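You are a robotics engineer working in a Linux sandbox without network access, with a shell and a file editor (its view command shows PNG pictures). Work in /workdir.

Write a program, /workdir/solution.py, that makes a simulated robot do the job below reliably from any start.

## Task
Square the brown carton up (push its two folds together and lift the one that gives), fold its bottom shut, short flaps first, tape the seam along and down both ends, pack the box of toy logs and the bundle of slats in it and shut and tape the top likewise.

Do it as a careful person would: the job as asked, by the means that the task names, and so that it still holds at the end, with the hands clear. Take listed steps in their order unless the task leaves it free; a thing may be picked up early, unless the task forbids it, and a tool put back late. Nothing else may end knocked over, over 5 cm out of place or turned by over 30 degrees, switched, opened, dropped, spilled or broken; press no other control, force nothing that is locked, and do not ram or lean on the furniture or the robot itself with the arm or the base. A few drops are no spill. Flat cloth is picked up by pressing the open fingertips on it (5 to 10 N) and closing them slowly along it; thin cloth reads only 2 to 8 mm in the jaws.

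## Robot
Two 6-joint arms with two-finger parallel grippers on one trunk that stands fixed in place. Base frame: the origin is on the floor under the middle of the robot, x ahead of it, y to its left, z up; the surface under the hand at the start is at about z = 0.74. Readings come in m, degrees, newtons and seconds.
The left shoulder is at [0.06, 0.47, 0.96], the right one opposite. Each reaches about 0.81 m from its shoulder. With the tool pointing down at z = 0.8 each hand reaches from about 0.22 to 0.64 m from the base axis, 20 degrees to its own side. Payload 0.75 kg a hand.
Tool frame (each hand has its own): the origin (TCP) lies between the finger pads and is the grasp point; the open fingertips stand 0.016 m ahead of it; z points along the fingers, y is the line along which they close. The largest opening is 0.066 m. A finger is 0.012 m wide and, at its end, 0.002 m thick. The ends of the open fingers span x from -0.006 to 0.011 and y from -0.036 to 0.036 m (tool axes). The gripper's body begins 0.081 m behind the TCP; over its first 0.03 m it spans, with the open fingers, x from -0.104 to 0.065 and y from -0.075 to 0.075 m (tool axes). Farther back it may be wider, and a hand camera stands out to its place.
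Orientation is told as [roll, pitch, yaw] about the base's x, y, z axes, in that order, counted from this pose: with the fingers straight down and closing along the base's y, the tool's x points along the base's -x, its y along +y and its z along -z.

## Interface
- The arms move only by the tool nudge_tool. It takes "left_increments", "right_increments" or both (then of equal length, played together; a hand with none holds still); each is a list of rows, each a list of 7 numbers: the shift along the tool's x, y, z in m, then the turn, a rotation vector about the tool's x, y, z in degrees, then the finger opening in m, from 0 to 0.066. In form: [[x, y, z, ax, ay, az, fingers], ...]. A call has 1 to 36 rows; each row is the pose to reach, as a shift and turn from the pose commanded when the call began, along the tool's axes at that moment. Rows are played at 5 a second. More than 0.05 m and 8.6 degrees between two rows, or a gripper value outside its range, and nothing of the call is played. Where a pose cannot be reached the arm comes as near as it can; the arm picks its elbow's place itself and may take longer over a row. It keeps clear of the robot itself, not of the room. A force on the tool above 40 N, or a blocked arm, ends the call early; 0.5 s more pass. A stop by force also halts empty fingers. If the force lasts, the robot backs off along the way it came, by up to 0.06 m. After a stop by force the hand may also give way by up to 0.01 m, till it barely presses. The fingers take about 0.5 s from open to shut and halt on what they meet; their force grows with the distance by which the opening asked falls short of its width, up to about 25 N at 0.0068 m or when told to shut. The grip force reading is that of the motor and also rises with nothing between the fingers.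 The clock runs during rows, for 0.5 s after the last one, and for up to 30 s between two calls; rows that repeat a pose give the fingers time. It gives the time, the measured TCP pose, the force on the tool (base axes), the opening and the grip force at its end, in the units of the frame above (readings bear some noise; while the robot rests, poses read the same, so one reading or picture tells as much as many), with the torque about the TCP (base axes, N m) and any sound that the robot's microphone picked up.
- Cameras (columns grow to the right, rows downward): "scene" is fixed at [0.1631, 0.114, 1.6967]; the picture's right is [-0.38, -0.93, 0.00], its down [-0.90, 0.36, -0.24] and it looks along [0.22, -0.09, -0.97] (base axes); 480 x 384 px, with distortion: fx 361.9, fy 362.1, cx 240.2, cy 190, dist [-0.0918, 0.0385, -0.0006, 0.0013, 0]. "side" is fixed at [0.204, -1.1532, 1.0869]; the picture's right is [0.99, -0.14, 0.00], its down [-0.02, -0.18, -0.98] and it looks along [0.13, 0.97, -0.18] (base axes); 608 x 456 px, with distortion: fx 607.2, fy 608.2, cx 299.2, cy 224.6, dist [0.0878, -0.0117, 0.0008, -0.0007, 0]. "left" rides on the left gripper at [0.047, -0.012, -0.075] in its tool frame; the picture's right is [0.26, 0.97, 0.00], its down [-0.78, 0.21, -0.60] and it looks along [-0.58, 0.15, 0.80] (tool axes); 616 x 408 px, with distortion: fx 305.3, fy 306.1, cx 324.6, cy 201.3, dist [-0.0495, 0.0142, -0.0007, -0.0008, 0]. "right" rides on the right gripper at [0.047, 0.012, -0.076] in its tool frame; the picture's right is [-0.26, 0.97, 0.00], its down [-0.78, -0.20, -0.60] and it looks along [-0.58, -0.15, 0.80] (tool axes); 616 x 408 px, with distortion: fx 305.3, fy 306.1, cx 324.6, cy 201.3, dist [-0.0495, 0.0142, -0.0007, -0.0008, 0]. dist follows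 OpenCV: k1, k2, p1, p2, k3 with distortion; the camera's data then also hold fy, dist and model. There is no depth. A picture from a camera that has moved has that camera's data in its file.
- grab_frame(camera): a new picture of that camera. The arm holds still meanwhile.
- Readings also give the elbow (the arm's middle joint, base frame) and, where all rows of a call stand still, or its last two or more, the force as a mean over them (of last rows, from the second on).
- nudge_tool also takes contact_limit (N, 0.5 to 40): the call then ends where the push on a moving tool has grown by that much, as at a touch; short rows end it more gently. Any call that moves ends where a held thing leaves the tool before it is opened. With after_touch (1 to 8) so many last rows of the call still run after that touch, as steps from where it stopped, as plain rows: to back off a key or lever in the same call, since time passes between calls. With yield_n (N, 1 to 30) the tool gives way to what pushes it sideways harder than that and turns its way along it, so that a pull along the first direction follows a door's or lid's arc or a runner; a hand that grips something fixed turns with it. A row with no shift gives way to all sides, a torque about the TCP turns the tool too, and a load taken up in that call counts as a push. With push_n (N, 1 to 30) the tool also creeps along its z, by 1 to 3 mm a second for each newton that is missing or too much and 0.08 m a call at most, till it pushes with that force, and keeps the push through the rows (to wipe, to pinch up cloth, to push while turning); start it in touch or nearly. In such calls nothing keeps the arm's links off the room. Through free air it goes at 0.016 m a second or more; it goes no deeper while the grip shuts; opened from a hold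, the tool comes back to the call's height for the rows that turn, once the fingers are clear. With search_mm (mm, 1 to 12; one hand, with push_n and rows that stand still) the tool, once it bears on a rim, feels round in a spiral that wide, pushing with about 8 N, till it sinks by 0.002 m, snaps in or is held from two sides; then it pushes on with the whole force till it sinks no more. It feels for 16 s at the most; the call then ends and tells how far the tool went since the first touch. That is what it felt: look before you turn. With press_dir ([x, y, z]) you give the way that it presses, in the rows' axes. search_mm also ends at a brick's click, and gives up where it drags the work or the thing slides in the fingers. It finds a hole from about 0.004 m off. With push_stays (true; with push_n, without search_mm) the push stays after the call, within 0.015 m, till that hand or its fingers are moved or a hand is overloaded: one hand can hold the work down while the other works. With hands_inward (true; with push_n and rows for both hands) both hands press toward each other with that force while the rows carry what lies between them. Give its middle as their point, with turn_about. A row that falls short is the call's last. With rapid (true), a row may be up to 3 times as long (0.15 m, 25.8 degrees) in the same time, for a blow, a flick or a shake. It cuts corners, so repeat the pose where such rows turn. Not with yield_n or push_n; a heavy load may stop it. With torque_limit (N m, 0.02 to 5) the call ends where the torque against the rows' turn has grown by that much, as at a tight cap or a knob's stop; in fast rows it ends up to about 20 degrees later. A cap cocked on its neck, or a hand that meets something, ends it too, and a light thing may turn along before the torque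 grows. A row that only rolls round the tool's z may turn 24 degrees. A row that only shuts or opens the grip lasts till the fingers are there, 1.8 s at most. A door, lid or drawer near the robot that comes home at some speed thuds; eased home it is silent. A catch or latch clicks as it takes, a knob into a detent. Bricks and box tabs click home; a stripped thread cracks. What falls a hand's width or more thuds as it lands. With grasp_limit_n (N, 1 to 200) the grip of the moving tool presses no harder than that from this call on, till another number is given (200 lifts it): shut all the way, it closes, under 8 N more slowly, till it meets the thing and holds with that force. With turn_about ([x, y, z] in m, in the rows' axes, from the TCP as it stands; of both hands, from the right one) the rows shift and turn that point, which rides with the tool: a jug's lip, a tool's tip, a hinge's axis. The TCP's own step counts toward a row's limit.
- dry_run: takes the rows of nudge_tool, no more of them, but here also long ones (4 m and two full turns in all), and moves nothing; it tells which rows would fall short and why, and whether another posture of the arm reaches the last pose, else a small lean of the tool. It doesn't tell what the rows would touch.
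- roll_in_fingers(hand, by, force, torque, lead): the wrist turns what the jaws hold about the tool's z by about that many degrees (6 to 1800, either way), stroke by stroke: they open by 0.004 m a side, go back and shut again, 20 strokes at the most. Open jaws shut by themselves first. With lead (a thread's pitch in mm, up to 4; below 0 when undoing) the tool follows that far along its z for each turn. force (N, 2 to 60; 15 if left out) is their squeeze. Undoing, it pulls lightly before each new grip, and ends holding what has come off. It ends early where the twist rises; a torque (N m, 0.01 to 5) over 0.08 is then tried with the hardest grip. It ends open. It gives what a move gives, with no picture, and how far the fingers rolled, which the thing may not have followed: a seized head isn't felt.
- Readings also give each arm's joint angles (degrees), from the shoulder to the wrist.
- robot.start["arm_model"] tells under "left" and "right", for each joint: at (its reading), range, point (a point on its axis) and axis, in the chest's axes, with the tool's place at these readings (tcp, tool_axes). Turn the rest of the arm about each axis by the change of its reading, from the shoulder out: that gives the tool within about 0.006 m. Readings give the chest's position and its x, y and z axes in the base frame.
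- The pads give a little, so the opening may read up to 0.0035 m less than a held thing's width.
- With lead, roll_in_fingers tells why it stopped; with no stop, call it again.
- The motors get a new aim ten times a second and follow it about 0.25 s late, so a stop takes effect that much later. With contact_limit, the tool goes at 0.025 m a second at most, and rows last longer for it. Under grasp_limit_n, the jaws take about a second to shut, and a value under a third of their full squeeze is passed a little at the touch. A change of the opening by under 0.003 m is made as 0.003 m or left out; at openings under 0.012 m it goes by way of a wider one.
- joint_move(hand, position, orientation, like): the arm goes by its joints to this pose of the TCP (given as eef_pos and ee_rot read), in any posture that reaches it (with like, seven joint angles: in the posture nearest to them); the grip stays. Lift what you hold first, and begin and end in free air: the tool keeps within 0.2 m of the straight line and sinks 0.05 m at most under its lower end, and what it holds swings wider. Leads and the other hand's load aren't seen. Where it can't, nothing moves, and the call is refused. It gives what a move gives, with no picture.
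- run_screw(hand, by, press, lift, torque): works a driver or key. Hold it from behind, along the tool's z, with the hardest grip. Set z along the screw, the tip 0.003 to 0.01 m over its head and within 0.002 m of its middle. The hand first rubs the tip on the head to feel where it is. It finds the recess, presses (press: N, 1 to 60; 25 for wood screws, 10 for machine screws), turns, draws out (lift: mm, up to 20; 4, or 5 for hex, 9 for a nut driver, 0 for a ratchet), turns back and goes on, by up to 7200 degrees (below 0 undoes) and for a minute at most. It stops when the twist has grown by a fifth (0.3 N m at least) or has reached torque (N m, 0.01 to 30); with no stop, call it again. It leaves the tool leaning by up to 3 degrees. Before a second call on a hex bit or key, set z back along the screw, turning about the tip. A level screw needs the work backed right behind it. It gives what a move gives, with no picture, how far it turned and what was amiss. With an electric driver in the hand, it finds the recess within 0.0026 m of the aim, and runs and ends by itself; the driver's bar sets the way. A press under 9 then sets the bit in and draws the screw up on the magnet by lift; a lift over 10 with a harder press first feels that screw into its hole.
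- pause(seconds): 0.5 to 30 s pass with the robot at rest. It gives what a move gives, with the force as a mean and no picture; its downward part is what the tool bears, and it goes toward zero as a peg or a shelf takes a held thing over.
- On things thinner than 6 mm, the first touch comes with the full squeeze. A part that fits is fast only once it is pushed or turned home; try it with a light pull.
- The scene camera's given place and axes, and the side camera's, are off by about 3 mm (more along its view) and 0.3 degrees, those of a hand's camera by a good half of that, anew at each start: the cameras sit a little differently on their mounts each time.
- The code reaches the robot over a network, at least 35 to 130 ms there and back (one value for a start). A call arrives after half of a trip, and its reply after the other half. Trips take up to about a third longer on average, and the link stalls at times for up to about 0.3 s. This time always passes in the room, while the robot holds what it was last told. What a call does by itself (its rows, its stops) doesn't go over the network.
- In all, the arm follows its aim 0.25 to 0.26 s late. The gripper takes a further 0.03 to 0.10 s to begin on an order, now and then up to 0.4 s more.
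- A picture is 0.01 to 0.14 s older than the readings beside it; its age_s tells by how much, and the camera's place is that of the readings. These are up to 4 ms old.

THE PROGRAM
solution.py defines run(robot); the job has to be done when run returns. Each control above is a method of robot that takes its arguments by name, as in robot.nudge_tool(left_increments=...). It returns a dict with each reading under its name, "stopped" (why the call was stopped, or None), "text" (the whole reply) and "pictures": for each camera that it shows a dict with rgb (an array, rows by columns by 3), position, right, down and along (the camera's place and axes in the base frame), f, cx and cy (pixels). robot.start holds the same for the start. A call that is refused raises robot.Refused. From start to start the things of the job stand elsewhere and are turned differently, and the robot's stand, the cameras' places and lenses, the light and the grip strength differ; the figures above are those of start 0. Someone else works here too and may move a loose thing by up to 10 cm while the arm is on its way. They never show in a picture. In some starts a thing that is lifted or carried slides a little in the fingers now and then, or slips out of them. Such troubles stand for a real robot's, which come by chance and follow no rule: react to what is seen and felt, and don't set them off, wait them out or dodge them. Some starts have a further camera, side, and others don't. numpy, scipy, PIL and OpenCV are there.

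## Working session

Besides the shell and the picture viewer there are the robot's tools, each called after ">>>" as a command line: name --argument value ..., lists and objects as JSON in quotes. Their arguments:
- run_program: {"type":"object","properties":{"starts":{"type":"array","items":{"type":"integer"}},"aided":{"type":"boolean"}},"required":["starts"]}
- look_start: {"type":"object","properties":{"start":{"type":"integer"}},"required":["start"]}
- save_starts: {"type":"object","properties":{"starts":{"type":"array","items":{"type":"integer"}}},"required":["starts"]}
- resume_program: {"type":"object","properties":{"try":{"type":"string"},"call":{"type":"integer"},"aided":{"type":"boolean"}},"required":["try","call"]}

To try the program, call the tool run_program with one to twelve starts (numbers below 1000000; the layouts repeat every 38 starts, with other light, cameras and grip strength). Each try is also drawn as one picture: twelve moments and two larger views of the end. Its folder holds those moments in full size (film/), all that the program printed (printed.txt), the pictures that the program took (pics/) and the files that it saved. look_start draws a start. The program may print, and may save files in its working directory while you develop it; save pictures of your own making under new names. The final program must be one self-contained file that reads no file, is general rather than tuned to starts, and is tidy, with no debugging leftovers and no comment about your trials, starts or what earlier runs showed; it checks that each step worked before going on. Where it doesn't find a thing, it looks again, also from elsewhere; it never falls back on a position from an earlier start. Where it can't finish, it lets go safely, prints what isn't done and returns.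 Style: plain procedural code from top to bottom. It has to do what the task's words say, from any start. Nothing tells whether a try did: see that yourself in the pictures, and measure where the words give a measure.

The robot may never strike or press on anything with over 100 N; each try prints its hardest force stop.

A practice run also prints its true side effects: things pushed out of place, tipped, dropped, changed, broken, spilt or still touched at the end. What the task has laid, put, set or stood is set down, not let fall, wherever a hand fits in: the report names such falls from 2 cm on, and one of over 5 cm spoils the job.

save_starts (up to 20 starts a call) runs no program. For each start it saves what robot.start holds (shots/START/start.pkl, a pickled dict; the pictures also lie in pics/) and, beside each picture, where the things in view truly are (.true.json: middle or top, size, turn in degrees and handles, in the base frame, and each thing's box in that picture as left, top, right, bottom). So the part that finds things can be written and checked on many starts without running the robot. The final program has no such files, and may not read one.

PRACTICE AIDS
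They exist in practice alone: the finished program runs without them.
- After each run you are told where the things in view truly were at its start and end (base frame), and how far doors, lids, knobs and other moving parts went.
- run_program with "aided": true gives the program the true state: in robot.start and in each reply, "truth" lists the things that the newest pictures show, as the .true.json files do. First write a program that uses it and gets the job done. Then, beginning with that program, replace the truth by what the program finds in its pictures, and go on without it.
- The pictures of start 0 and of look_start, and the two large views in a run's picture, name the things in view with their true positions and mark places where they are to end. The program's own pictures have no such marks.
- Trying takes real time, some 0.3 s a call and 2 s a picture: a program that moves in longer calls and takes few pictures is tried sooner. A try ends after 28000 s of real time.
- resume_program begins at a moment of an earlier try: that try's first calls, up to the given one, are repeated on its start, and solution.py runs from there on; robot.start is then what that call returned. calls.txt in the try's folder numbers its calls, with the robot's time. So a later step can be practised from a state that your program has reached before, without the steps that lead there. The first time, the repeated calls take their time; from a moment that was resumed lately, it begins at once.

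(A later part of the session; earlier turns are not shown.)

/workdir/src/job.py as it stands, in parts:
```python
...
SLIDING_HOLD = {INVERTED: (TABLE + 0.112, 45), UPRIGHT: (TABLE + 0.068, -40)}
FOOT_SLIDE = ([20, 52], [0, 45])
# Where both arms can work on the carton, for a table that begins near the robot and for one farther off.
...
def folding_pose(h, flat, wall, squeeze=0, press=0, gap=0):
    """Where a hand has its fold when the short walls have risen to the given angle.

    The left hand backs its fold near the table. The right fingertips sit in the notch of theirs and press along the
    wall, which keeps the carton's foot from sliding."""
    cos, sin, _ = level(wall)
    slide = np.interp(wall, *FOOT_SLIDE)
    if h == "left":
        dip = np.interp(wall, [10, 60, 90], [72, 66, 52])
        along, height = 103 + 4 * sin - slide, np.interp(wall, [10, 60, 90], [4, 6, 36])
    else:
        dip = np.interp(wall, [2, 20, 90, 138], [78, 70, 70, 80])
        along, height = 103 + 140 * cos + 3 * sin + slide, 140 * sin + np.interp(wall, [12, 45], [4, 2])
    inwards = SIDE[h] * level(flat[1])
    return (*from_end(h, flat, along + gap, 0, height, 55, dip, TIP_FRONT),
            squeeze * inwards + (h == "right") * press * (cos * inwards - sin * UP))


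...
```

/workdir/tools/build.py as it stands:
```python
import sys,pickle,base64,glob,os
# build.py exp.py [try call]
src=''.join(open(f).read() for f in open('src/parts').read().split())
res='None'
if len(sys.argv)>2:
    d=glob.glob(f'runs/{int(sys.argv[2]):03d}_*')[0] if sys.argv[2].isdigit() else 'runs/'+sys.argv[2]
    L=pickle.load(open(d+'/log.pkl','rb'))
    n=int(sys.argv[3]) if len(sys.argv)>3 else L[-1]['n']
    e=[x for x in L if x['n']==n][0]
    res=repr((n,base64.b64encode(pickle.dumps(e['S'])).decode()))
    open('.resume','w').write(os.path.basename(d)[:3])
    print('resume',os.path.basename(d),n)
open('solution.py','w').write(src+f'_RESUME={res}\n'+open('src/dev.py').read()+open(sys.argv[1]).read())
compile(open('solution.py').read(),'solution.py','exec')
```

```bash
cd /workdir && sed -n 330,713p src/job.py
```

```text
    return gun[0] + turn(UP, gun[1]) @ grip[0], turn(UP, gun[1]) @ grip[1]


def gun_path(gun, grip, tilts=(0,)):
    """Down to the gun's handle; the hand comes in turned, since its wrist must not straighten on the way."""
    options = []
    for twist, tilt, lead in product(range(-12, 13, 4), tilts, (-20, 20)):
        hold, above = (handle_pose((gun[0], gun[1] + twist + by), (grip[0], turn(Y, tilt) @ grip[1])) for by in (0, lead))
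        path = [shifted(above, UP * 0.18), shifted(hold, UP * 0.04), hold]
        q = posture("right", path, 4)
        if q is not None and clearance(hand_points(path), GUN) > 0:
            bend = (follow("right", q, path)[:, 4] - S["offset"]["right"][4]) * np.sign(q[4])
            options.append(((abs(twist) + abs(tilt)) / 3 - min(bend.min(), 10), path))
    if not options:
        raise Unfinished("the right hand can't reach the tape gun's place")
    return min(options, key=lambda option: option[0])[1]


def roll_aloft(*poses):
    """Gets to the first pose by way of a posture in which the wrist is free to roll with the gun in hand."""
    q = posture("right", poses)
    if q is None:
        raise Unfinished("the right hand can't take the tape gun along its way")
    if np.abs(q - S["goal"]["right"])[3:].max() > 90:
        glide("right", np.array([*GUN_ALOFT, S["goal"]["right"][5]]))
        glide("right", np.array([*GUN_ALOFT, q[5]]))
    jump("right", *poses)


def holds(h, width):
    return abs(S["width"][h] - width) < 0.005


def take_gun():
    """Picks the tape gun up by its handle; after a miss or a slip it looks again."""
    gun = S["places"][GUN]
    for _ in range(5):
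        path = gun_path(gun, GUN_GRIP, (0, -7))
        move(right=(None, None, OPEN))
        roll_aloft(*path)
        gun, expected = find_thing([look("right"), look("scene")], GUN), gun
        if gun is None:
            break
        if apart(gun, expected, 0.02, 10):
            continue
        S["gun_home"], path = S["gun_home"] or gun, gun_path(gun, GUN_GRIP, (0, -7))
        roll_aloft(*path)
        try:
            move(right=path[1], step=0.014)
            lower("right", path[2])
            move(right=[(None, None, 0.0)] * 4)
            if holds("right", GUN_WIDTH):
                S["gun"], S["load"]["right"] = GUN_HANGING, GUN_GRIP[1].T @ (GUN_MIDDLE - GUN_GRIP[0])
                move(right=[path[1], path[0], shifted(path[0], UP * 0.1)], step=0.014)
        except Unfinished as trouble:
            print(f"Trouble with the tape gun: {trouble}")
        if holds("right", GUN_WIDTH):
            return
        S["load"]["right"] = None
        move(right=[(None, None, OPEN)] * 3 + [shifted(S["cmd"]["right"], UP * 0.04), path[0]], step=0.014)
        swing_to("right", S["goal"]["right"])
    raise Unfinished("the tape gun can't be picked up")


def note_grip():
    """Sees from outside how the gun sits in the fingers; tells whether it sits well enough to tape with."""
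    def grip(along, aside, deep, pivot, pry):
        return GUN_HANGING[0] + [along, aside, deep], turn(Y, pivot) @ turn(UP, -pry) @ GUN_HANGING[1]

    def build(*values):
        point, axes = grip(*values)
        axes = S["at"]["right"][1] @ axes.T
        return placed([*GUN_PARTS, ("card", drum(*ROLLER[:2] * 1000, 13, (-24, 24)))], S["at"]["right"][0] - axes @ point, axes)
    if not holds("right", GUN_WIDTH):
        raise Unfinished("the tape gun is no longer held")
    slip = fit([look("scene"), look("left")], build, [(0, 0, 0, pivot, 0) for pivot in (0, -8, 8)],
               [0.005, 0.002, 0.003, 3, 2], [0.008, 0.002, 0.003, 5, 1])
    S["gun"] = grip(*slip)
    return np.all(np.abs(slip) < [0.018, 0.01, 0.013, 10, 10])


def lay_gun_down():
    """Puts the gun back where it lay; held level, it hangs with its handle against the palm."""
    path = gun_path(S["gun_home"], (S["gun"][0], GUN_HANGING[1]))
    roll_aloft(shifted(path[0], UP * 0.1), *path)
    move(right=path[:2], step=0.016)
    lower("right", path[2])
    S["load"]["right"], S["gun"] = None, GUN_HANGING
    move(right=[(None, None, OPEN)] * 3 + path[1::-1], step=0.016)
    roll_aloft(LOOKOUTS[0]["right"])


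def side_hold(lid, height):
    return at(spot(lid, 35, 56, height), aim(lid[1] + 132, 50), TIP_BACK, 0.0)


def at_end(lid, end, along, height):
    """The row for the roller at the right (-1) or left (1) end wall, the gun as level as the table or the robot's deck allows."""
    z = lid[0][2] + height / 1000 - TABLE
    if end < 0:
        return -along, height, -np.interp(z, [0.054, 0.085], [56, 64]), 0, 0
    return along, height, np.interp(z, [0.054, 0.09], [71, 79]), 14, 10


def taping_path(lid):
    rows = [(-175, 60, -25), at_end(lid, -1, 145, -38), at_end(lid, -1, 104, -5), (-100, 22, -10), (100, 0, -10),
            at_end(lid, 1, 130, -8), at_end(lid, 1, 104, -38)]
    return [gun_pose(lid, *row) for row in rows]


def can_tape(lid, spare):
    """Whether the right arm gets along the seam without stretching so far that it gives way."""
    path = taping_path(lid)
    return reaches("right", path, spare) and min(inverse("right", *pose, np.zeros(6))[2] for pose in path) > 31 + 3.5 * spare


def roll_tape(lid, *rows, step=0.005):
    """Takes the gun through rows as for gun_pose; tells in mm how far along and how high its roller has got."""
    move(right=[gun_pose(lid, *row) for row in rows], step=step, swing=3)
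    if S["width"]["right"] < GUN_WIDTH - 0.005:
        raise Unfinished("the tape gun is no longer held")
    point = where("right", S["gun"][1].T @ (ROLLER - S["gun"][0])) - lid[0]
    return 1000 * np.array([point @ level(lid[1]), point[2]])


def tape_end(lid, end, heights):
    """Presses the tape onto an end wall at these heights, each time till it takes or the gun begins to give way."""
    wall = 126
    for height in heights:
        roll_tape(lid, at_end(lid, end, wall + 2, height))
        width, rips = S["width"]["right"], S["rips"]
        for along in np.arange(wall - 5, 92, -2.5):
            wall, risen = roll_tape(lid, at_end(lid, end, along, height)) * [end, 1] - [0, height]
            if S["rips"] > rips or wall - along > 11.5 or risen > 5 or S["width"]["right"] > width + 0.0005:
                break
        roll_tape(lid, at_end(lid, end, wall + 2, height))
    return wall


def tape_seam(lid):
    """Lays tape up the right end, along the seam and down the left end, and cuts it there."""
    roll_aloft(*taping_path(lid))
    if not note_grip():
        raise Unfinished("the tape gun has slid in the fingers")
    roll_tape(lid, (-160, 10, -40), at_end(lid, -1, 145, -38), step=0.015)
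    rips = S["rips"]
    wall = tape_end(lid, -1, (-37, -21, -2))
    roll_tape(lid, (-wall - 2, 20, -55), (-112, 24, -30))
    for along in (-101, -94, -87, -80):
        got, height = roll_tape(lid, (along - 8, 24, -10), (along, 20, -10), (along, -1, -10, 0, 0, -3))
        if height > 6 and got > along - 3.5 and roll_tape(lid, (along + 25, -2, -10, 0, 0, -5))[0] > along + 15:
            break
    else:
        raise Unfinished("the roller finds no hold on the flaps")
    if roll_tape(lid, (-5, -2, -10, 0, 0, -5))[0] < -17:
        raise Unfinished("the roller has got stuck")
    if S["rips"] == rips:
        raise Unfinished("no tape is coming off the roll")
    move(left=[from_end("left", lid, 60, 0, 30), from_end("left", lid, 80, 30, 40, 0), side_hold(lid, 40)], step=0.012, swing=5)
    move(left=side_hold(lid, -20), step=0.006)
    roll_tape(lid, (97, -2, -10, 0, 0, -6))
    roll_tape(lid, (108, 16, -5), (126, 12, 5), (130, 0, 30), at_end(lid, 1, 130, -8))
    wall = tape_end(lid, 1, (-11, -23, -35))
    roll_tape(lid, (wall, -38, 45), (wall - 8, -41, 28))
    roll_tape(lid, (135, -38, 22), (140, 50, 15), step=0.01)
    move(right=[gun_pose(lid, 60, 80, 0), gun_pose(lid, -170, 90, -20)], step=0.025)
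    note_grip()
    move(left=[side_hold(lid, 40), from_end("left", lid, 170, 0, 120, 66, 50)], step=0.02)


def is_taped(lid, depth):
    """Whether tape runs along the whole seam and that many mm down both ends, as seen from close by."""
    views = list(survey())
    for h in HANDS:
        poses = (from_end(h, lid, along, 0, 10, 66, dip) for along, dip in ((215, 62), (200, 72), (185, 80), (175, 62), (165, 45)))
        path = first_reachable(h, ([shifted(pose, UP * 0.08), pose] for pose in poses), 2)
        jump(h, *path)
        move(**{h: path[1]})
        views.append(look(h))
        move(**{h: path[0]})
        if tape_contrast(views[-1], lid, [(-110 * SIDE[h], -down) for down in range(8, depth, 6)]).min() < 0.2:
            return False
    return taped_share(views, lid) > 0.95


def close_side(top):
    """Folds the upper flaps shut, the short ones first, and tapes their seam."""
    box = seek_carton(top)
    lid = raised(box, TABLE + top / 1000)
    if looks_shut(survey()[2], lid) and is_taped(lid, 33 if S["strips"].count(top) < 3 else 15):
        return True
    if apart(box, S["work"], 0.02, 8) or box.wall < 76 or not (can_tape(lid, 3) and reaches("right", folding_path("right", lid), 3)):
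        return slide(box, S["work"], top)
    note_thing(GUN, seek(GUN, find_thing, GUN))
    if box.flaps[:2].min() < 30:
        fold_short_flaps(lid, FOLD_DEPTH[top])
        fold_long_flaps(lid, FOLD_DEPTH[top])
    else:
        hold_flaps(lid)
    jump("right", LOOKOUTS[0]["right"])
    views = [look("scene"), look("right")]
    lid = raised(find_carton(views, top) or box, lid[0][2] + 0.002)
    if not looks_shut(views[1], lid):
        raise Unfinished("the long flaps aren't down")
    if not can_tape(lid, 1):
        raise Unfinished("the carton has drifted out of the tape gun's reach")
    take_gun()
    tape_seam(lid)
    S["strips"].append(top)
    lay_gun_down()


def put_gun_back():
    """Makes sure that the tape gun lies where it was taken from."""
    if S["gun_home"] and apart(note_thing(GUN, seek(GUN, find_thing, GUN)), S["gun_home"], 0.03, 15):
        take_gun()
        return lay_gun_down()
    S["gun_home"] = None
    return True


def splay_flaps():
    """Bends the two long flaps outwards, so that a hand fits between them."""
    def pose(h, angle, radius=56, newtons=0):
        sin, cos = np.sin(np.radians(angle)), np.cos(np.radians(angle))
        return (*from_end(h, lid, 0, -SIDE[h] * (72 + radius * sin - 5 * cos), radius * cos + 4 * sin, 0, 56, TIP_END),
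                -SIDE[h] * newtons * level(lid[1] - 90))
    box = seek_carton(UPRIGHT)
    if box.flaps[:2].max() < -8:
        return True
    if apart(box, S["packing"], 0.03, 12):
        return slide(box, S["packing"], UPRIGHT)
    lid = raised(box, TABLE + UPRIGHT / 1000)
    get_ready(lambda h: [from_end(h, lid, 150, -SIDE[h] * 50, 150, 0, 56), pose(h, -20, 110), pose(h, 45)])
    both(lambda h: [from_end(h, lid, 0, -SIDE[h] * 50, z, 0, 56, TIP_END) for z in (110, 54)], step=0.015)
    both(lambda h: [pose(h, 0), *(pose(h, angle, 56, 4) for angle in (15, 30, 47))], step=0.005)
    both(lambda h: [pose(h, angle) for angle in (25, -5)], step=0.01)
    both(lambda h: [from_end(h, lid, along, -SIDE[h] * 60, z, 0, 56, TIP_END) for along, z in ((0, 110), (190, 160))], step=0.02)


def picking_path(name, thing, way_in):
    """The left hand's poses above one of the goods, in front of it and on it, or None where it can't get there."""
    options = []
    for heading in (thing[1], thing[1] + 180):
        hold = at(raised(thing, TABLE + SIZES[name][2] - 0.014)[0] + level(heading) * 0.004, aim(heading, 59), TIP_END)
        above = shifted(hold, UP * 0.18 - 0.05 * unit(hold[0] - shoulder("left")))
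        path = [above, shifted(hold, -0.11 * hold[1][:, 2]), hold, shifted(hold, UP * 0.05), above]
        room = clearance(hand_points(path), name)
        if room > 0 and reaches("left", path + way_in):
            options.append((gap(hold, way_in[-1])[1] - 4000 * min(room, 0.02), path))
    return min(options, key=lambda option: option[0])[1] if options else None


def drag_goods(name, thing, way_in):
    """Draws one of the goods over the table with a fingertip, to where the left hand can take it."""
    def pose(point, height, newtons=0):
        return pressing(at(point + UP * height, aim(heading_of(point - shoulder("left")) - 18, 47), TIP_END, 0.0), newtons)

    def merit(goal):
        outline = np.array([spot(goal, along * SIZES[name][0], 0, -10) for along in range(-500, 501, 100)])
        free = clearance(outline, name) > SIZES[name][1] / 2 + 0.005
        return 2 * free + (picking_path(name, goal, way_in) is not None) - np.linalg.norm(goal[0] - top[0])
    top = raised(thing, TABLE + SIZES[name][2])
    goals = [(np.array([x, y, top[0][2]]), thing[1]) for x in (0.36, 0.41, 0.46, 0.51) for y in (0.13, 0.17)]
    way = max((goal for goal in goals if apart(goal, top, 0.03, 90)), key=merit)[0] - top[0]
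    start = top[0] - 0.007 * unit(way)
    end = start + unit(way) * min(np.linalg.norm(way), 0.12)
    above = pose(start - 0.05 * unit(start - shoulder("left")), 0.16)
    jump("left", above, pose(start, 0), pose(end, 0))
    move(left=pose(start, 0.02), step=0.02)
    move(left=[pose(start, 0, 5), pose(end, 0, 5)], step=0.006)
    move(left=pose(end, 0.2), step=0.02)


def pack(name, floor):
    """Takes one of the goods from the table and sets it down in the carton, on what lies there that many mm high."""
    box = seek_carton(UPRIGHT)
    if seen_inside(survey(), box, name):
        S["packed"].append(name)
        S["things"].pop(name)
        return True
    if apart(box, S["packing"], 0.03, 12):
        return slide(box, S["packing"], UPRIGHT)
    rest = floor + SIZES[name][2] * 1000 - 14
    way_in = [from_end("left", box, along, 0, z, 0, 59, TIP_END) for along, z in
              ((110, 215), (30, 205), (-24, 140), (-24, rest + 25), (-24, rest))]
    S["things"]["carton"] = [(spot(box, 0, 0, height), turn(UP, box[1]), np.array(size))
                             for height, size in ((82, (0.22, 0.15, 0.164)), (145, (0.21, 0.185, 0.035)))]
    goods = {key: note_thing(key, seek(key, find_thing, key)) for key in SIZES if key not in S["packed"]}
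    path = picking_path(name, goods[name], way_in)
    if path is None:
        return drag_goods(name, goods[name], way_in)
    jump("left", (*path[0], OPEN), *path, *way_in)
    move(left=path[1])
    seen = find_thing([look("left"), look("scene")], name)
    if seen is None or apart(seen, goods[name], 0.015, 8):
        raise Unfinished(f"the {name} has been moved")
    path = picking_path(name, seen, way_in) or path
    move(left=between(path[1], path[2], 0.6), step=0.02)
    move(left=path[2], step=0.008)
    move(left=[(*path[2], 0.0)] * 4)
    width = S["width"]["left"]
    S["way_back"] = path[::-1][:3]
    if width < SIZES[name][2] - 0.005:
        raise Unfinished(f"the fingers have missed the {name}")
    move(left=[*path[3:], *way_in[:2]], step=0.02, swing=6)
    if not holds("left", width):
        raise Unfinished(f"the {name} has slipped")
    move(left=way_in[2:4], step=0.012, swing=3)
    move(left=shifted(way_in[-1], -UP * 0.003), step=0.006)
    S["way_back"], loose = None, min(width + 0.017, OPEN)
    move(left=[(*way_in[-1][:2], loose)] * 3 + [(*pose[:2], loose) for pose in way_in[-2::-1]], step=0.016, swing=4)


def get_bearings():
    """Calibrates arms and cameras and chooses the places for taping and packing, clear of the table's edge and of the gun."""
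    calibrate()
    note_casts(survey())
    far = ramp(table_front(survey()), 0.265, 0.3)
    aside = (1 - far) * np.clip(seek(GUN, find_thing, GUN)[0][1] + 0.356, 0, 0.028)
    S.update(work=shifted(partway(*TAPING_PLACES, far), Y * aside), packing=partway(*PACKING_PLACES, far), gun=GUN_HANGING,
             gun_home=None, strips=[], misses=0, alarms=0)
    return True


def lift_clear(h):
    """Draws a hand back and up, as far as the arm allows."""
    p, axes = S["cmd"][h]
    back = (p - 0.015 * axes[:, 2] * [1, 1, 0] + 0.015 * UP, axes)
    for height, pull in ((1.06, 0), (1.06, 0.05), (1.0, 0.05), (1.0, 0.1), (0.95, 0.1)):
        up = shifted(back, UP * max(height - back[0][2], 0) + pull * unit((shoulder(h) - p) * [1, 1, 0]))
        if follow(h, S["goal"][h], [S["cmd"][h], back, up]) is not None:
            return move(**{h: [back, up]}, step=0.015)


def let_go():
    """After a trouble: puts back what the hands hold and takes them clear of the work."""
    for h in HANDS[::-1]:
        lift_clear(h)
    if S["load"]["right"] is not None and S["width"]["right"] > 0.01:
        jump("left", LOOKOUTS[0]["left"])
        lay_gun_down()
    if S["way_back"] and S["width"]["left"] > 0.01:
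        jump("left", *S["way_back"])
        move(left=[*S["way_back"], *[(None, None, OPEN)] * 3, *S["way_back"][::-1]], step=0.012)
    S["load"]["right"] = S["way_back"] = None


def achieve(step, *args):
    """Repeats a step, which looks first and then acts, until it finds that there is nothing left to do."""
    for _ in range(12):
        try:
            if step(*args):
                return True
        except (Unfinished, S["robot"].Refused) as trouble:
            print(f"Trouble: {trouble}")
            for _ in range(3):
                try:
                    let_go()
                    break
                except (Unfinished, S["robot"].Refused) as trouble:
                    print(f"Trouble while letting go: {trouble}")
    return False


STEPS = (("calibrating", get_bearings),
         ("squaring the carton up", square_up),
         ("shutting and taping its bottom", close_side, INVERTED),
         ("putting the tape gun down", put_gun_back),
         ("turning the carton over", turn_over),
         ("spreading its top flaps", splay_flaps),
         ("packing the toy logs", pack, LOGS, 8),
         ("packing the slats", pack, SLATS, 50),
         ("shutting and taping its top", close_side, UPRIGHT),
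         ("putting the tape gun back", put_gun_back))


def run(robot):
    begin(robot)
    for k, (_, step, *args) in enumerate(STEPS):
        if not achieve(step, *args):
            print("Not done:", ", ".join(words for words, *_ in STEPS[k:]))
            return
    print("The carton is packed, shut and taped.")
```

```bash
cd /workdir && cat exp/s1.py; echo ------; cat exp/s2.py; echo -----; cat /tmp/sl.py; cat tools/tidy.py
```

```text
def experiment(robot):
    begin(robot)
    for _, step, *args in STEPS[:2]:
        if not achieve(step, *args): return say('NOT DONE')
    say('DONE')
------
def experiment(robot):
    flat=(np.array([0.447,-0.014,TABLE]),81.0); rise=dict(left=-0.0002,right=-0.0024)
    def rep(tag):
        look('scene'); t=TRUTH['brown carton']; c=np.array(t['centre'])
        w=TRUTH['brown carton back wall']
        say('   >>',tag,'wall %.1f'%(180-w['now']),'foot %.0f'%(-1000*(c-flat[0])@level(flat[1])),'z %.1f'%(1000*(c[2]-TABLE)),'tilt',t['tilt'])
    def fold(*states):
        both(lambda h: [shifted(folding_pose(h, flat, *state), UP * rise[h]) for state in states], step=0.005)
    for st in ((20, 15), (30, 10), (40, 7, 2), (52, 6, 3), (62, 2, 8), (75, 0, 12), (90, 0, 13)):
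        fold(st); rep(st)
    move(left=from_end("left", flat, 145, 0, 170, 66, 45), step=0.02); rep('left gone')
    for wall, press in ((100, 12), (110, 12), (120, 12), (130, 12), (138, 12)):
        move(right=folding_pose("right", flat, wall, 0, press),step=0.005); rep((wall,press))
-----
import glob,re,numpy as np
for d in sorted(glob.glob('runs/11*')):
    try: L=open(d+'/log.txt').read().split('\n')
    except: continue
    for i,l in enumerate(L):
        if l.startswith('-- open_tube'):
            j=next((k for k in range(i+1,len(L)) if L[k].startswith(('==','Trouble','--'))),None)
            if j is None or not L[j].startswith('=='): continue
            f=[x for x in L[:i] if 'FIND carton0' in x][-1]; g=next((x for x in L[j:] if 'FIND carton0' in x),None)
            p=lambda s:[float(v) for v in re.search(r'-> \[\s*(-?\d+)\s+(-?\d+)\] y(-?\d+) w(-?\d+)',s).groups()]
            try: a,b=p(f),p(g)
            except: continue
            M=[x for x in L[i:j] if x.startswith('#')]
            r=lambda s:re.sub(r' w.*','',s.split('| r ')[1]) if '| r ' in s else '?'
            t=[x for x in L[i:j] if 'TABLE' in x]
            print(d[5:],a[:2],'w%d>%d'%(a[3],b[3]),'slid %d'%(b[1]-a[1]+45),'|',r(M[-5]),'|',r(M[-3]),re.findall(r'\((-?[\d.]+)\)',t[0]) if t else '')
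src=''.join(open(f).read() for f in open('src/parts').read().split())
src=''.join(l for l in src.splitlines(True) if 'S["_' not in l)
compile(src,'solution.py','exec'); open('solution.py','w').write(src)
import ast,re
t=ast.parse(src); names=[n.name for n in t.body if isinstance(n,(ast.FunctionDef,ast.ClassDef))]+[x.id for n in t.body if isinstance(n,ast.Assign) for tg in n.targets for x in ast.walk(tg) if isinstance(x,ast.Name)]
print(len(src.splitlines()),'lines; unused:',[n for n in names if len(re.findall(r'\b'+n+r'\b',src))<2],'longest',max(map(len,src.splitlines())))
```

```bash
cd /workdir && python3 - <<'E'
s=open('src/job.py').read()
s=s.replace("along, height = 103 + 4 * sin - slide, np.interp(wall, [10, 60, 90], [4, 6, 36])","along, height = 103 + np.interp(wall, [52, 75], [4, 9]) * sin - slide, np.interp(wall, [10, 60, 90], [4, 6, 36])")
open('src/job.py','w').write(s)
s=open('exp/s2.py').read()
s=s.replace("((100, 12), (110, 12), (120, 12), (130, 12), (138, 12))","((100, 12), (110, 12), (120, 8), (130, 6), (138, 6))")
open('exp/s2.py','w').write(s)
E
python3 tools/build.py exp/s2.py 110_start40 58; grep -h '>>' runs/112_start40/log.txt
```

```text
resume 110_start40 58
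   >> (20, 15) wall 20.4 foot -3 z 3.0 tilt 0
   >> (30, 10) wall 28.9 foot 11 z 2.0 tilt 0
   >> (40, 7, 2) wall 38.7 foot 23 z 2.0 tilt 0
   >> (52, 6, 3) wall 50.1 foot 38 z 3.0 tilt 0
   >> (62, 2, 8) wall 58.9 foot 39 z 3.0 tilt 1
   >> (75, 0, 12) wall 72.7 foot 36 z 9.0 tilt 4
   >> (90, 0, 13) wall 95.2 foot 36 z 18.0 tilt 9
   >> left gone wall 85.8 foot 32 z 2.0 tilt 0
   >> (100, 12) wall 95.9 foot 32 z 2.0 tilt 0
   >> (110, 12) wall 106.7 foot 32 z 2.0 tilt 0
   >> (120, 12) wall 117.5 foot 32 z 2.0 tilt 0
   >> (130, 12) wall 133.6 foot 43 z 2.0 tilt 0
   >> (138, 12) wall 135.0 foot 29 z 2.0 tilt 0
```

>>> resume_program --try "110_start40" --call 58 --aided true

```text
start 40: the program ran to its end; ended at 107 s after 26 calls; force stops 0; side effects: order carton right is still touched; picture: runs/113_start40/film.png
truly, at the start (base frame, m): brown carton middle [0.437, -0.01, 0.742], turned -90.0 degrees; box of toy logs middle [0.446, 0.238, 0.761], turned 2.0 degrees; brown carton inside top [0.397, -0.01, 0.813], turned -90.0 degrees; bundle of slats middle [0.542, 0.18, 0.755], turned 0.0 degrees; brown carton back bottom flap middle [0.356, -0.15, 0.751], turned to 0.0 degrees (shut 90.0, open 0.0); brown carton right bottom flap middle [0.36, -0.185, 0.744], turned to -0.0 degrees (shut 90.0, open 0.0); brown carton back wall middle [0.437, -0.15, 0.751], turned to 178.0 degrees (shut 90.0, open 0.0); brown carton front bottom flap middle [0.356, -0.01, 0.742], turned to 0.0 degrees (shut 90.0, open 0.0); brown carton right wall middle [0.437, -0.185, 0.744], turned to 2.0 degrees (shut 90.0, open 0.0); brown carton left bottom flap middle [0.36, 0.025, 0.748], turned to 0.0 degrees (shut 90.0, open 0.0); brown carton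 left wall middle [0.437, 0.025, 0.748], turned to 2.0 degrees (shut 90.0, open 0.0); brown carton back top flap middle [0.518, -0.15, 0.751], turned to 0.0 degrees (shut 90.0, open 0.0); brown carton right top flap middle [0.514, -0.185, 0.744], turned to -0.0 degrees (shut 90.0, open 0.0); brown carton front top flap middle [0.518, -0.01, 0.742], turned to 0.0 degrees (shut 90.0, open 0.0); brown carton left top flap middle [0.514, 0.025, 0.748], turned to 0.0 degrees (shut 90.0, open 0.0); red tape gun middle [0.456, -0.365, 0.769], turned 0.0 degrees
truly, at the end (base frame, m): brown carton middle [0.451, -0.045, 0.742], turned -98.0 degrees; box of toy logs middle [0.446, 0.238, 0.761], turned 2.0 degrees; brown carton inside top [0.412, -0.039, 0.813], turned -98.0 degrees; bundle of slats middle [0.542, 0.18, 0.755], turned 0.0 degrees; brown carton right wall middle [0.443, -0.101, 0.794], turned to 135.0 degrees (shut 90.0, open 0.0); brown carton right bottom flap middle [0.366, -0.09, 0.794], turned to -0.0 degrees (shut 90.0, open 0.0); brown carton right top flap middle [0.52, -0.112, 0.794], turned to -0.0 degrees (shut 90.0, open 0.0); brown carton back wall middle [0.465, 0.053, 0.844], turned to 45.0 degrees (shut 90.0, open 0.0); brown carton front bottom flap middle [0.371, -0.033, 0.742], turned to 0.3 degrees (shut 90.0, open 0.0); brown carton front top flap middle [0.532, -0.057, 0.742], turned to 0.0 degrees (shut 90.0, open 0.0); brown carton left wall middle [0.474, 0.109, 0.792], turned to 135.0 degrees (shut 90.0, open 0.0); brown carton back bottom flap middle [0.385, 0.065, 0.844], turned to 0.0 degrees (shut 90.0, open 0.0); brown carton back top flap middle [0.546, 0.041, 0.844], turned to 0.0 degrees (shut 90.0, open 0.0); brown carton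 left bottom flap middle [0.397, 0.12, 0.792], turned to 0.0 degrees (shut 90.0, open 0.0); brown carton left top flap middle [0.55, 0.098, 0.792], turned to 0.0 degrees (shut 90.0, open 0.0); carton leaflet middle [0.741, -0.08, 0.873], turned -90.0 degrees
truly, parts that move: brown carton back bottom flap turns from 90 (shut) to 0 (open) degrees: 0 at the start, 0 to 0 on the way, 0 at the end; brown carton right bottom flap turns from 90 (shut) to 0 (open) degrees: -0 at the start, -0 to -0 on the way, -0 at the end; brown carton back wall turns from 90 (shut) to 0 (open) degrees: 178 at the start, 45 to 178 on the way, 45 at the end; brown carton front bottom flap turns from 90 (shut) to 0 (open) degrees: 0 at the start, 0 to 0.3 on the way, 0.3 at the end; brown carton right wall turns from 90 (shut) to 0 (open) degrees: 2 at the start, 2 to 135 on the way, 135 at the end; brown carton left bottom flap turns from 90 (shut) to 0 (open) degrees: 0 at the start, 0 to 0 on the way, 0 at the end; brown carton left wall turns from 90 (shut) to 0 (open) degrees: 2 at the start, 2 to 135 on the way, 135 at the end; brown carton back top flap turns from 90 (shut) to 0 (open) degrees: 0 at the start, 0 to 0 on the way, 0 at the end
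```

```bash
cd /workdir && grep -h '>>\|^#' runs/113_start40/log.txt | cut -c1-220
```

```text
#59 t85 | l [465 98 758] e[0 1 0] a0.4 F[-2 13 -4] w54.1 | r [411 -254 806] e[2 1 3] a0.3 F[7 -10 -2] w54.1
   >> (20, 15) wall 20.4 foot -3 z 3.0 tilt 0
#61 t87 | l [462 86 758] e[0 2 0] a0.5 F[-9 16 1] w54.1 | r [406 -259 824] e[-2 0 0] a0.2 F[-2 -8 -5] w54.1
   >> (30, 10) wall 28.9 foot 11 z 2.0 tilt 0
#63 t88 | l [460 74 757] e[0 3 -1] a0.5 F[-9 14 2] w54.1 | r [409 -258 844] e[1 1 1] a0.1 F[-1 -6 -4] w54.1
   >> (40, 7, 2) wall 38.7 foot 23 z 2.0 tilt 0
#65 t90 | l [459 59 757] e[1 4 -2] a0.5 F[-9 15 2] w54.1 | r [408 -255 864] e[-1 1 0] a0.1 F[-1 -6 -3] w54.1
   >> (52, 6, 3) wall 50.1 foot 39 z 3.0 tilt 0
#67 t92 | l [460 62 758] e[2 4 -3] a0.6 F[9 -4 -6] w54.1 | r [411 -238 875] e[-1 -2 -2] a0.4 F[-9 -10  5] w54.1
   >> (62, 2, 8) wall 58.2 foot 37 z 3.0 tilt 1
#69 t94 | l [462 68 768] e[3 6 -5] a0.5 F[13 -7 -6] w54.1 | r [417 -212 886] e[0 -5 -3] a0.8 F[-10 -12 13] w54.1
   >> (75, 0, 12) wall 70.9 foot 31 z 9.0 tilt 4
#71 t96 | l [462 68 783] e[3 4 -4] a0.6 F[11 -6 -6] w53.7 | r [423 -173 898] e[1 -2 4] a0.7 F[-9 -9 20] w54.1
   >> (90, 0, 13) wall 92.7 foot 31 z 17.0 tilt 9
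#73 t99 | l [471 134 925] e[0 -1 -2] a0.6 F[3 -2 -4] w64.9
   >> left gone wall 83.2 foot 27 z 2.0 tilt 0
#75 t100 | r [427 -146 899] e[1 0 5] a1.1 F[-8 -6 17] w54.1
   >> (100, 12) wall 94.0 foot 27 z 2.0 tilt 0
#77 t102 | r [431 -120 895] e[1 3 7] a1.5 F[-7 -2 18] w54.1
   >> (110, 12) wall 104.9 foot 27 z 2.0 tilt 0
#79 t104 | r [434 -96 888] e[1 4 10] a2.0 F[-7 -1 14] w54.1
   >> (120, 8) wall 115.4 foot 27 z 2.0 tilt 0
#81 t106 | r [436 -87 854] e[-1 -7 -10] a1.3 F[-10 -9  1] w54.1
   >> (130, 6) wall 132.8 foot 43 z 2.0 tilt 0
#83 t107 | r [442 -73 849] e[3 -8 -2] a1.0 F[-11 -11  7] w54.1
   >> (138, 6) wall 135.0 foot 30 z 2.0 tilt 0
```

```bash
cd /workdir && python3 - <<'E'
s=open('src/job.py').read()
s=s.replace("103 + np.interp(wall, [52, 75], [4, 9]) * sin - slide,","103 + 4 * sin - slide,")
s=s.replace("FOOT_SLIDE = ([20, 52], [0, 45])","FOOT_SLIDE = ([20, 52, 90, 110], [0, 45, 45, 33])")
open('src/job.py','w').write(s)
s=open('exp/s2.py').read()
s=s.replace("((100, 12), (110, 12), (120, 8), (130, 6), (138, 6))","((100, 12), (110, 12), (120, 12), (130, 12), (135, 12))")
open('exp/s2.py','w').write(s)
E
python3 tools/build.py exp/s2.py 110_start40 58
```

```text
resume 110_start40 58
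```

>>> resume_program --try "110_start40" --call 58 --aided true

```text
start 40: the program ran to its end; ended at 108 s after 26 calls; force stops 0; side effects: order carton right is still touched; picture: runs/114_start40/film.png
truly, at the start (base frame, m): brown carton middle [0.437, -0.01, 0.742], turned -90.0 degrees; box of toy logs middle [0.446, 0.238, 0.761], turned 2.0 degrees; brown carton inside top [0.397, -0.01, 0.813], turned -90.0 degrees; bundle of slats middle [0.542, 0.18, 0.755], turned 0.0 degrees; brown carton back bottom flap middle [0.356, -0.15, 0.751], turned to 0.0 degrees (shut 90.0, open 0.0); brown carton right bottom flap middle [0.36, -0.185, 0.744], turned to -0.0 degrees (shut 90.0, open 0.0); brown carton back wall middle [0.437, -0.15, 0.751], turned to 178.0 degrees (shut 90.0, open 0.0); brown carton front bottom flap middle [0.356, -0.01, 0.742], turned to 0.0 degrees (shut 90.0, open 0.0); brown carton right wall middle [0.437, -0.185, 0.744], turned to 2.0 degrees (shut 90.0, open 0.0); brown carton left bottom flap middle [0.36, 0.025, 0.748], turned to 0.0 degrees (shut 90.0, open 0.0); brown carton left wall middle [0.437, 0.025, 0.748], turned to 2.0 degrees (shut 90.0, open 0.0); brown carton back top flap middle [0.518, -0.15, 0.751], turned to 0.0 degrees (shut 90.0, open 0.0); brown carton right top flap middle [0.514, -0.185, 0.744], turned to -0.0 degrees (shut 90.0, open 0.0); brown carton front top flap middle [0.518, -0.01, 0.742], turned to 0.0 degrees (shut 90.0, open 0.0); brown carton left top flap middle [0.514, 0.025, 0.748], turned to 0.0 degrees (shut 90.0, open 0.0); red tape gun middle [0.456, -0.365, 0.769], turned 0.0 degrees
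truly, at the end (base frame, m): brown carton middle [0.454, -0.042, 0.742], turned -99.0 degrees; box of toy logs middle [0.446, 0.238, 0.761], turned 2.0 degrees; brown carton inside top [0.415, -0.036, 0.813], turned -99.0 degrees; bundle of slats middle [0.542, 0.18, 0.755], turned 0.0 degrees; brown carton right wall middle [0.445, -0.098, 0.794], turned to 135.0 degrees (shut 90.0, open 0.0); brown carton right bottom flap middle [0.369, -0.087, 0.794], turned to -0.0 degrees (shut 90.0, open 0.0); brown carton right top flap middle [0.522, -0.11, 0.794], turned to -0.0 degrees (shut 90.0, open 0.0); brown carton back wall middle [0.469, 0.056, 0.844], turned to 45.0 degrees (shut 90.0, open 0.0); brown carton front bottom flap middle [0.373, -0.03, 0.742], turned to 0.4 degrees (shut 90.0, open 0.0); brown carton back bottom flap middle [0.389, 0.068, 0.844], turned to 0.0 degrees (shut 90.0, open 0.0); brown carton front top flap middle [0.534, -0.055, 0.742], turned to 0.1 degrees (shut 90.0, open 0.0); brown carton left wall middle [0.478, 0.112, 0.792], turned to 135.0 degrees (shut 90.0, open 0.0); brown carton back top flap middle [0.549, 0.043, 0.844], turned to 0.0 degrees (shut 90.0, open 0.0); brown carton left bottom flap middle [0.401, 0.124, 0.792], turned to 0.0 degrees (shut 90.0, open 0.0); brown carton left top flap middle [0.554, 0.1, 0.792], turned to 0.0 degrees (shut 90.0, open 0.0); carton leaflet middle [0.741, -0.08, 0.873], turned -90.0 degrees
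truly, parts that move: brown carton back bottom flap turns from 90 (shut) to 0 (open) degrees: 0 at the start, 0 to 0 on the way, 0 at the end; brown carton right bottom flap turns from 90 (shut) to 0 (open) degrees: -0 at the start, -0 to -0 on the way, -0 at the end; brown carton back wall turns from 90 (shut) to 0 (open) degrees: 178 at the start, 45 to 178 on the way, 45 at the end; brown carton front bottom flap turns from 90 (shut) to 0 (open) degrees: 0 at the start, 0 to 0.4 on the way, 0.4 at the end; brown carton right wall turns from 90 (shut) to 0 (open) degrees: 2 at the start, 2 to 135 on the way, 135 at the end; brown carton left bottom flap turns from 90 (shut) to 0 (open) degrees: 0 at the start, 0 to 0 on the way, 0 at the end; brown carton left wall turns from 90 (shut) to 0 (open) degrees: 2 at the start, 2 to 135 on the way, 135 at the end; brown carton back top flap turns from 90 (shut) to 0 (open) degrees: 0 at the start, 0 to 0 on the way, 0 at the end
```

```bash
cd /workdir && grep -h '>>\|^#' runs/114_start40/log.txt | cut -c1-220 | tail -16
```

```text
#69 t94 | l [462 64 767] e[3 7 -6] a0.9 F[12 -4 -6] w54.1 | r [417 -212 888] e[0 -5 -1] a0.5 F[-10 -12 15] w54.1
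   >> (75, 0, 12) wall 72.7 foot 34 z 8.0 tilt 4
#71 t96 | l [461 64 783] e[3 5 -4] a0.7 F[11 -6 -8] w54.1 | r [423 -172 898] e[1 -1 5] a0.7 F[-9 -8 19] w54.1
   >> (90, 0, 13) wall 94.8 foot 35 z 17.0 tilt 9
#73 t99 | l [470 135 924] e[-1 0 -3] a0.8 F[4 -3 -4] w64.9
   >> left gone wall 85.8 foot 32 z 2.0 tilt 0
#75 t101 | r [428 -140 898] e[1 0 4] a1.1 F[-6 -4 17] w54.1
   >> (100, 12) wall 98.6 foot 32 z 2.0 tilt 0
#77 t103 | r [432 -109 891] e[1 1 3] a1.3 F[-5 -1 15] w53.7
   >> (110, 12) wall 111.7 foot 32 z 2.0 tilt 0
#79 t105 | r [433 -99 858] e[-2 -11 -20] a2.9 F[-10 -9  1] w54.1
   >> (120, 12) wall 131.2 foot 55 z 2.0 tilt 0
#81 t107 | r [440 -81 850] e[1 -13 -14] a2.3 F[-10 -11  7] w54.1
   >> (130, 12) wall 135.0 foot 40 z 2.0 tilt 0
#83 t108 | r [444 -71 847] e[4 -13 -9] a1.7 F[-12 -13 10] w54.1
   >> (135, 12) wall 135.0 foot 27 z 2.0 tilt 0
```

```bash
cd /workdir && python3 - <<'E'
s=open('src/job.py').read()
s=s.replace("FOOT_SLIDE = ([20, 52, 90, 110], [0, 45, 45, 33])","FOOT_SLIDE = ([20, 52], [0, 45])")
open('src/job.py','w').write(s)
E
diff src/job_q1.py src/job.py | head -8; python3 tools/build.py exp/s1.py
```

```text
18c18
< FOOT_SLIDE = ([20, 75], [0, 45])
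---
> FOOT_SLIDE = ([20, 52], [0, 45])
137a138,147
> def push_back(tube):
>     """Pushes an opened carton that has slid too far to the left back over the table, by its left wall."""
>     inset, height, _ = np.interp(tube.wall, [15, 45], [125, 70]) * level(tube.wall)
```

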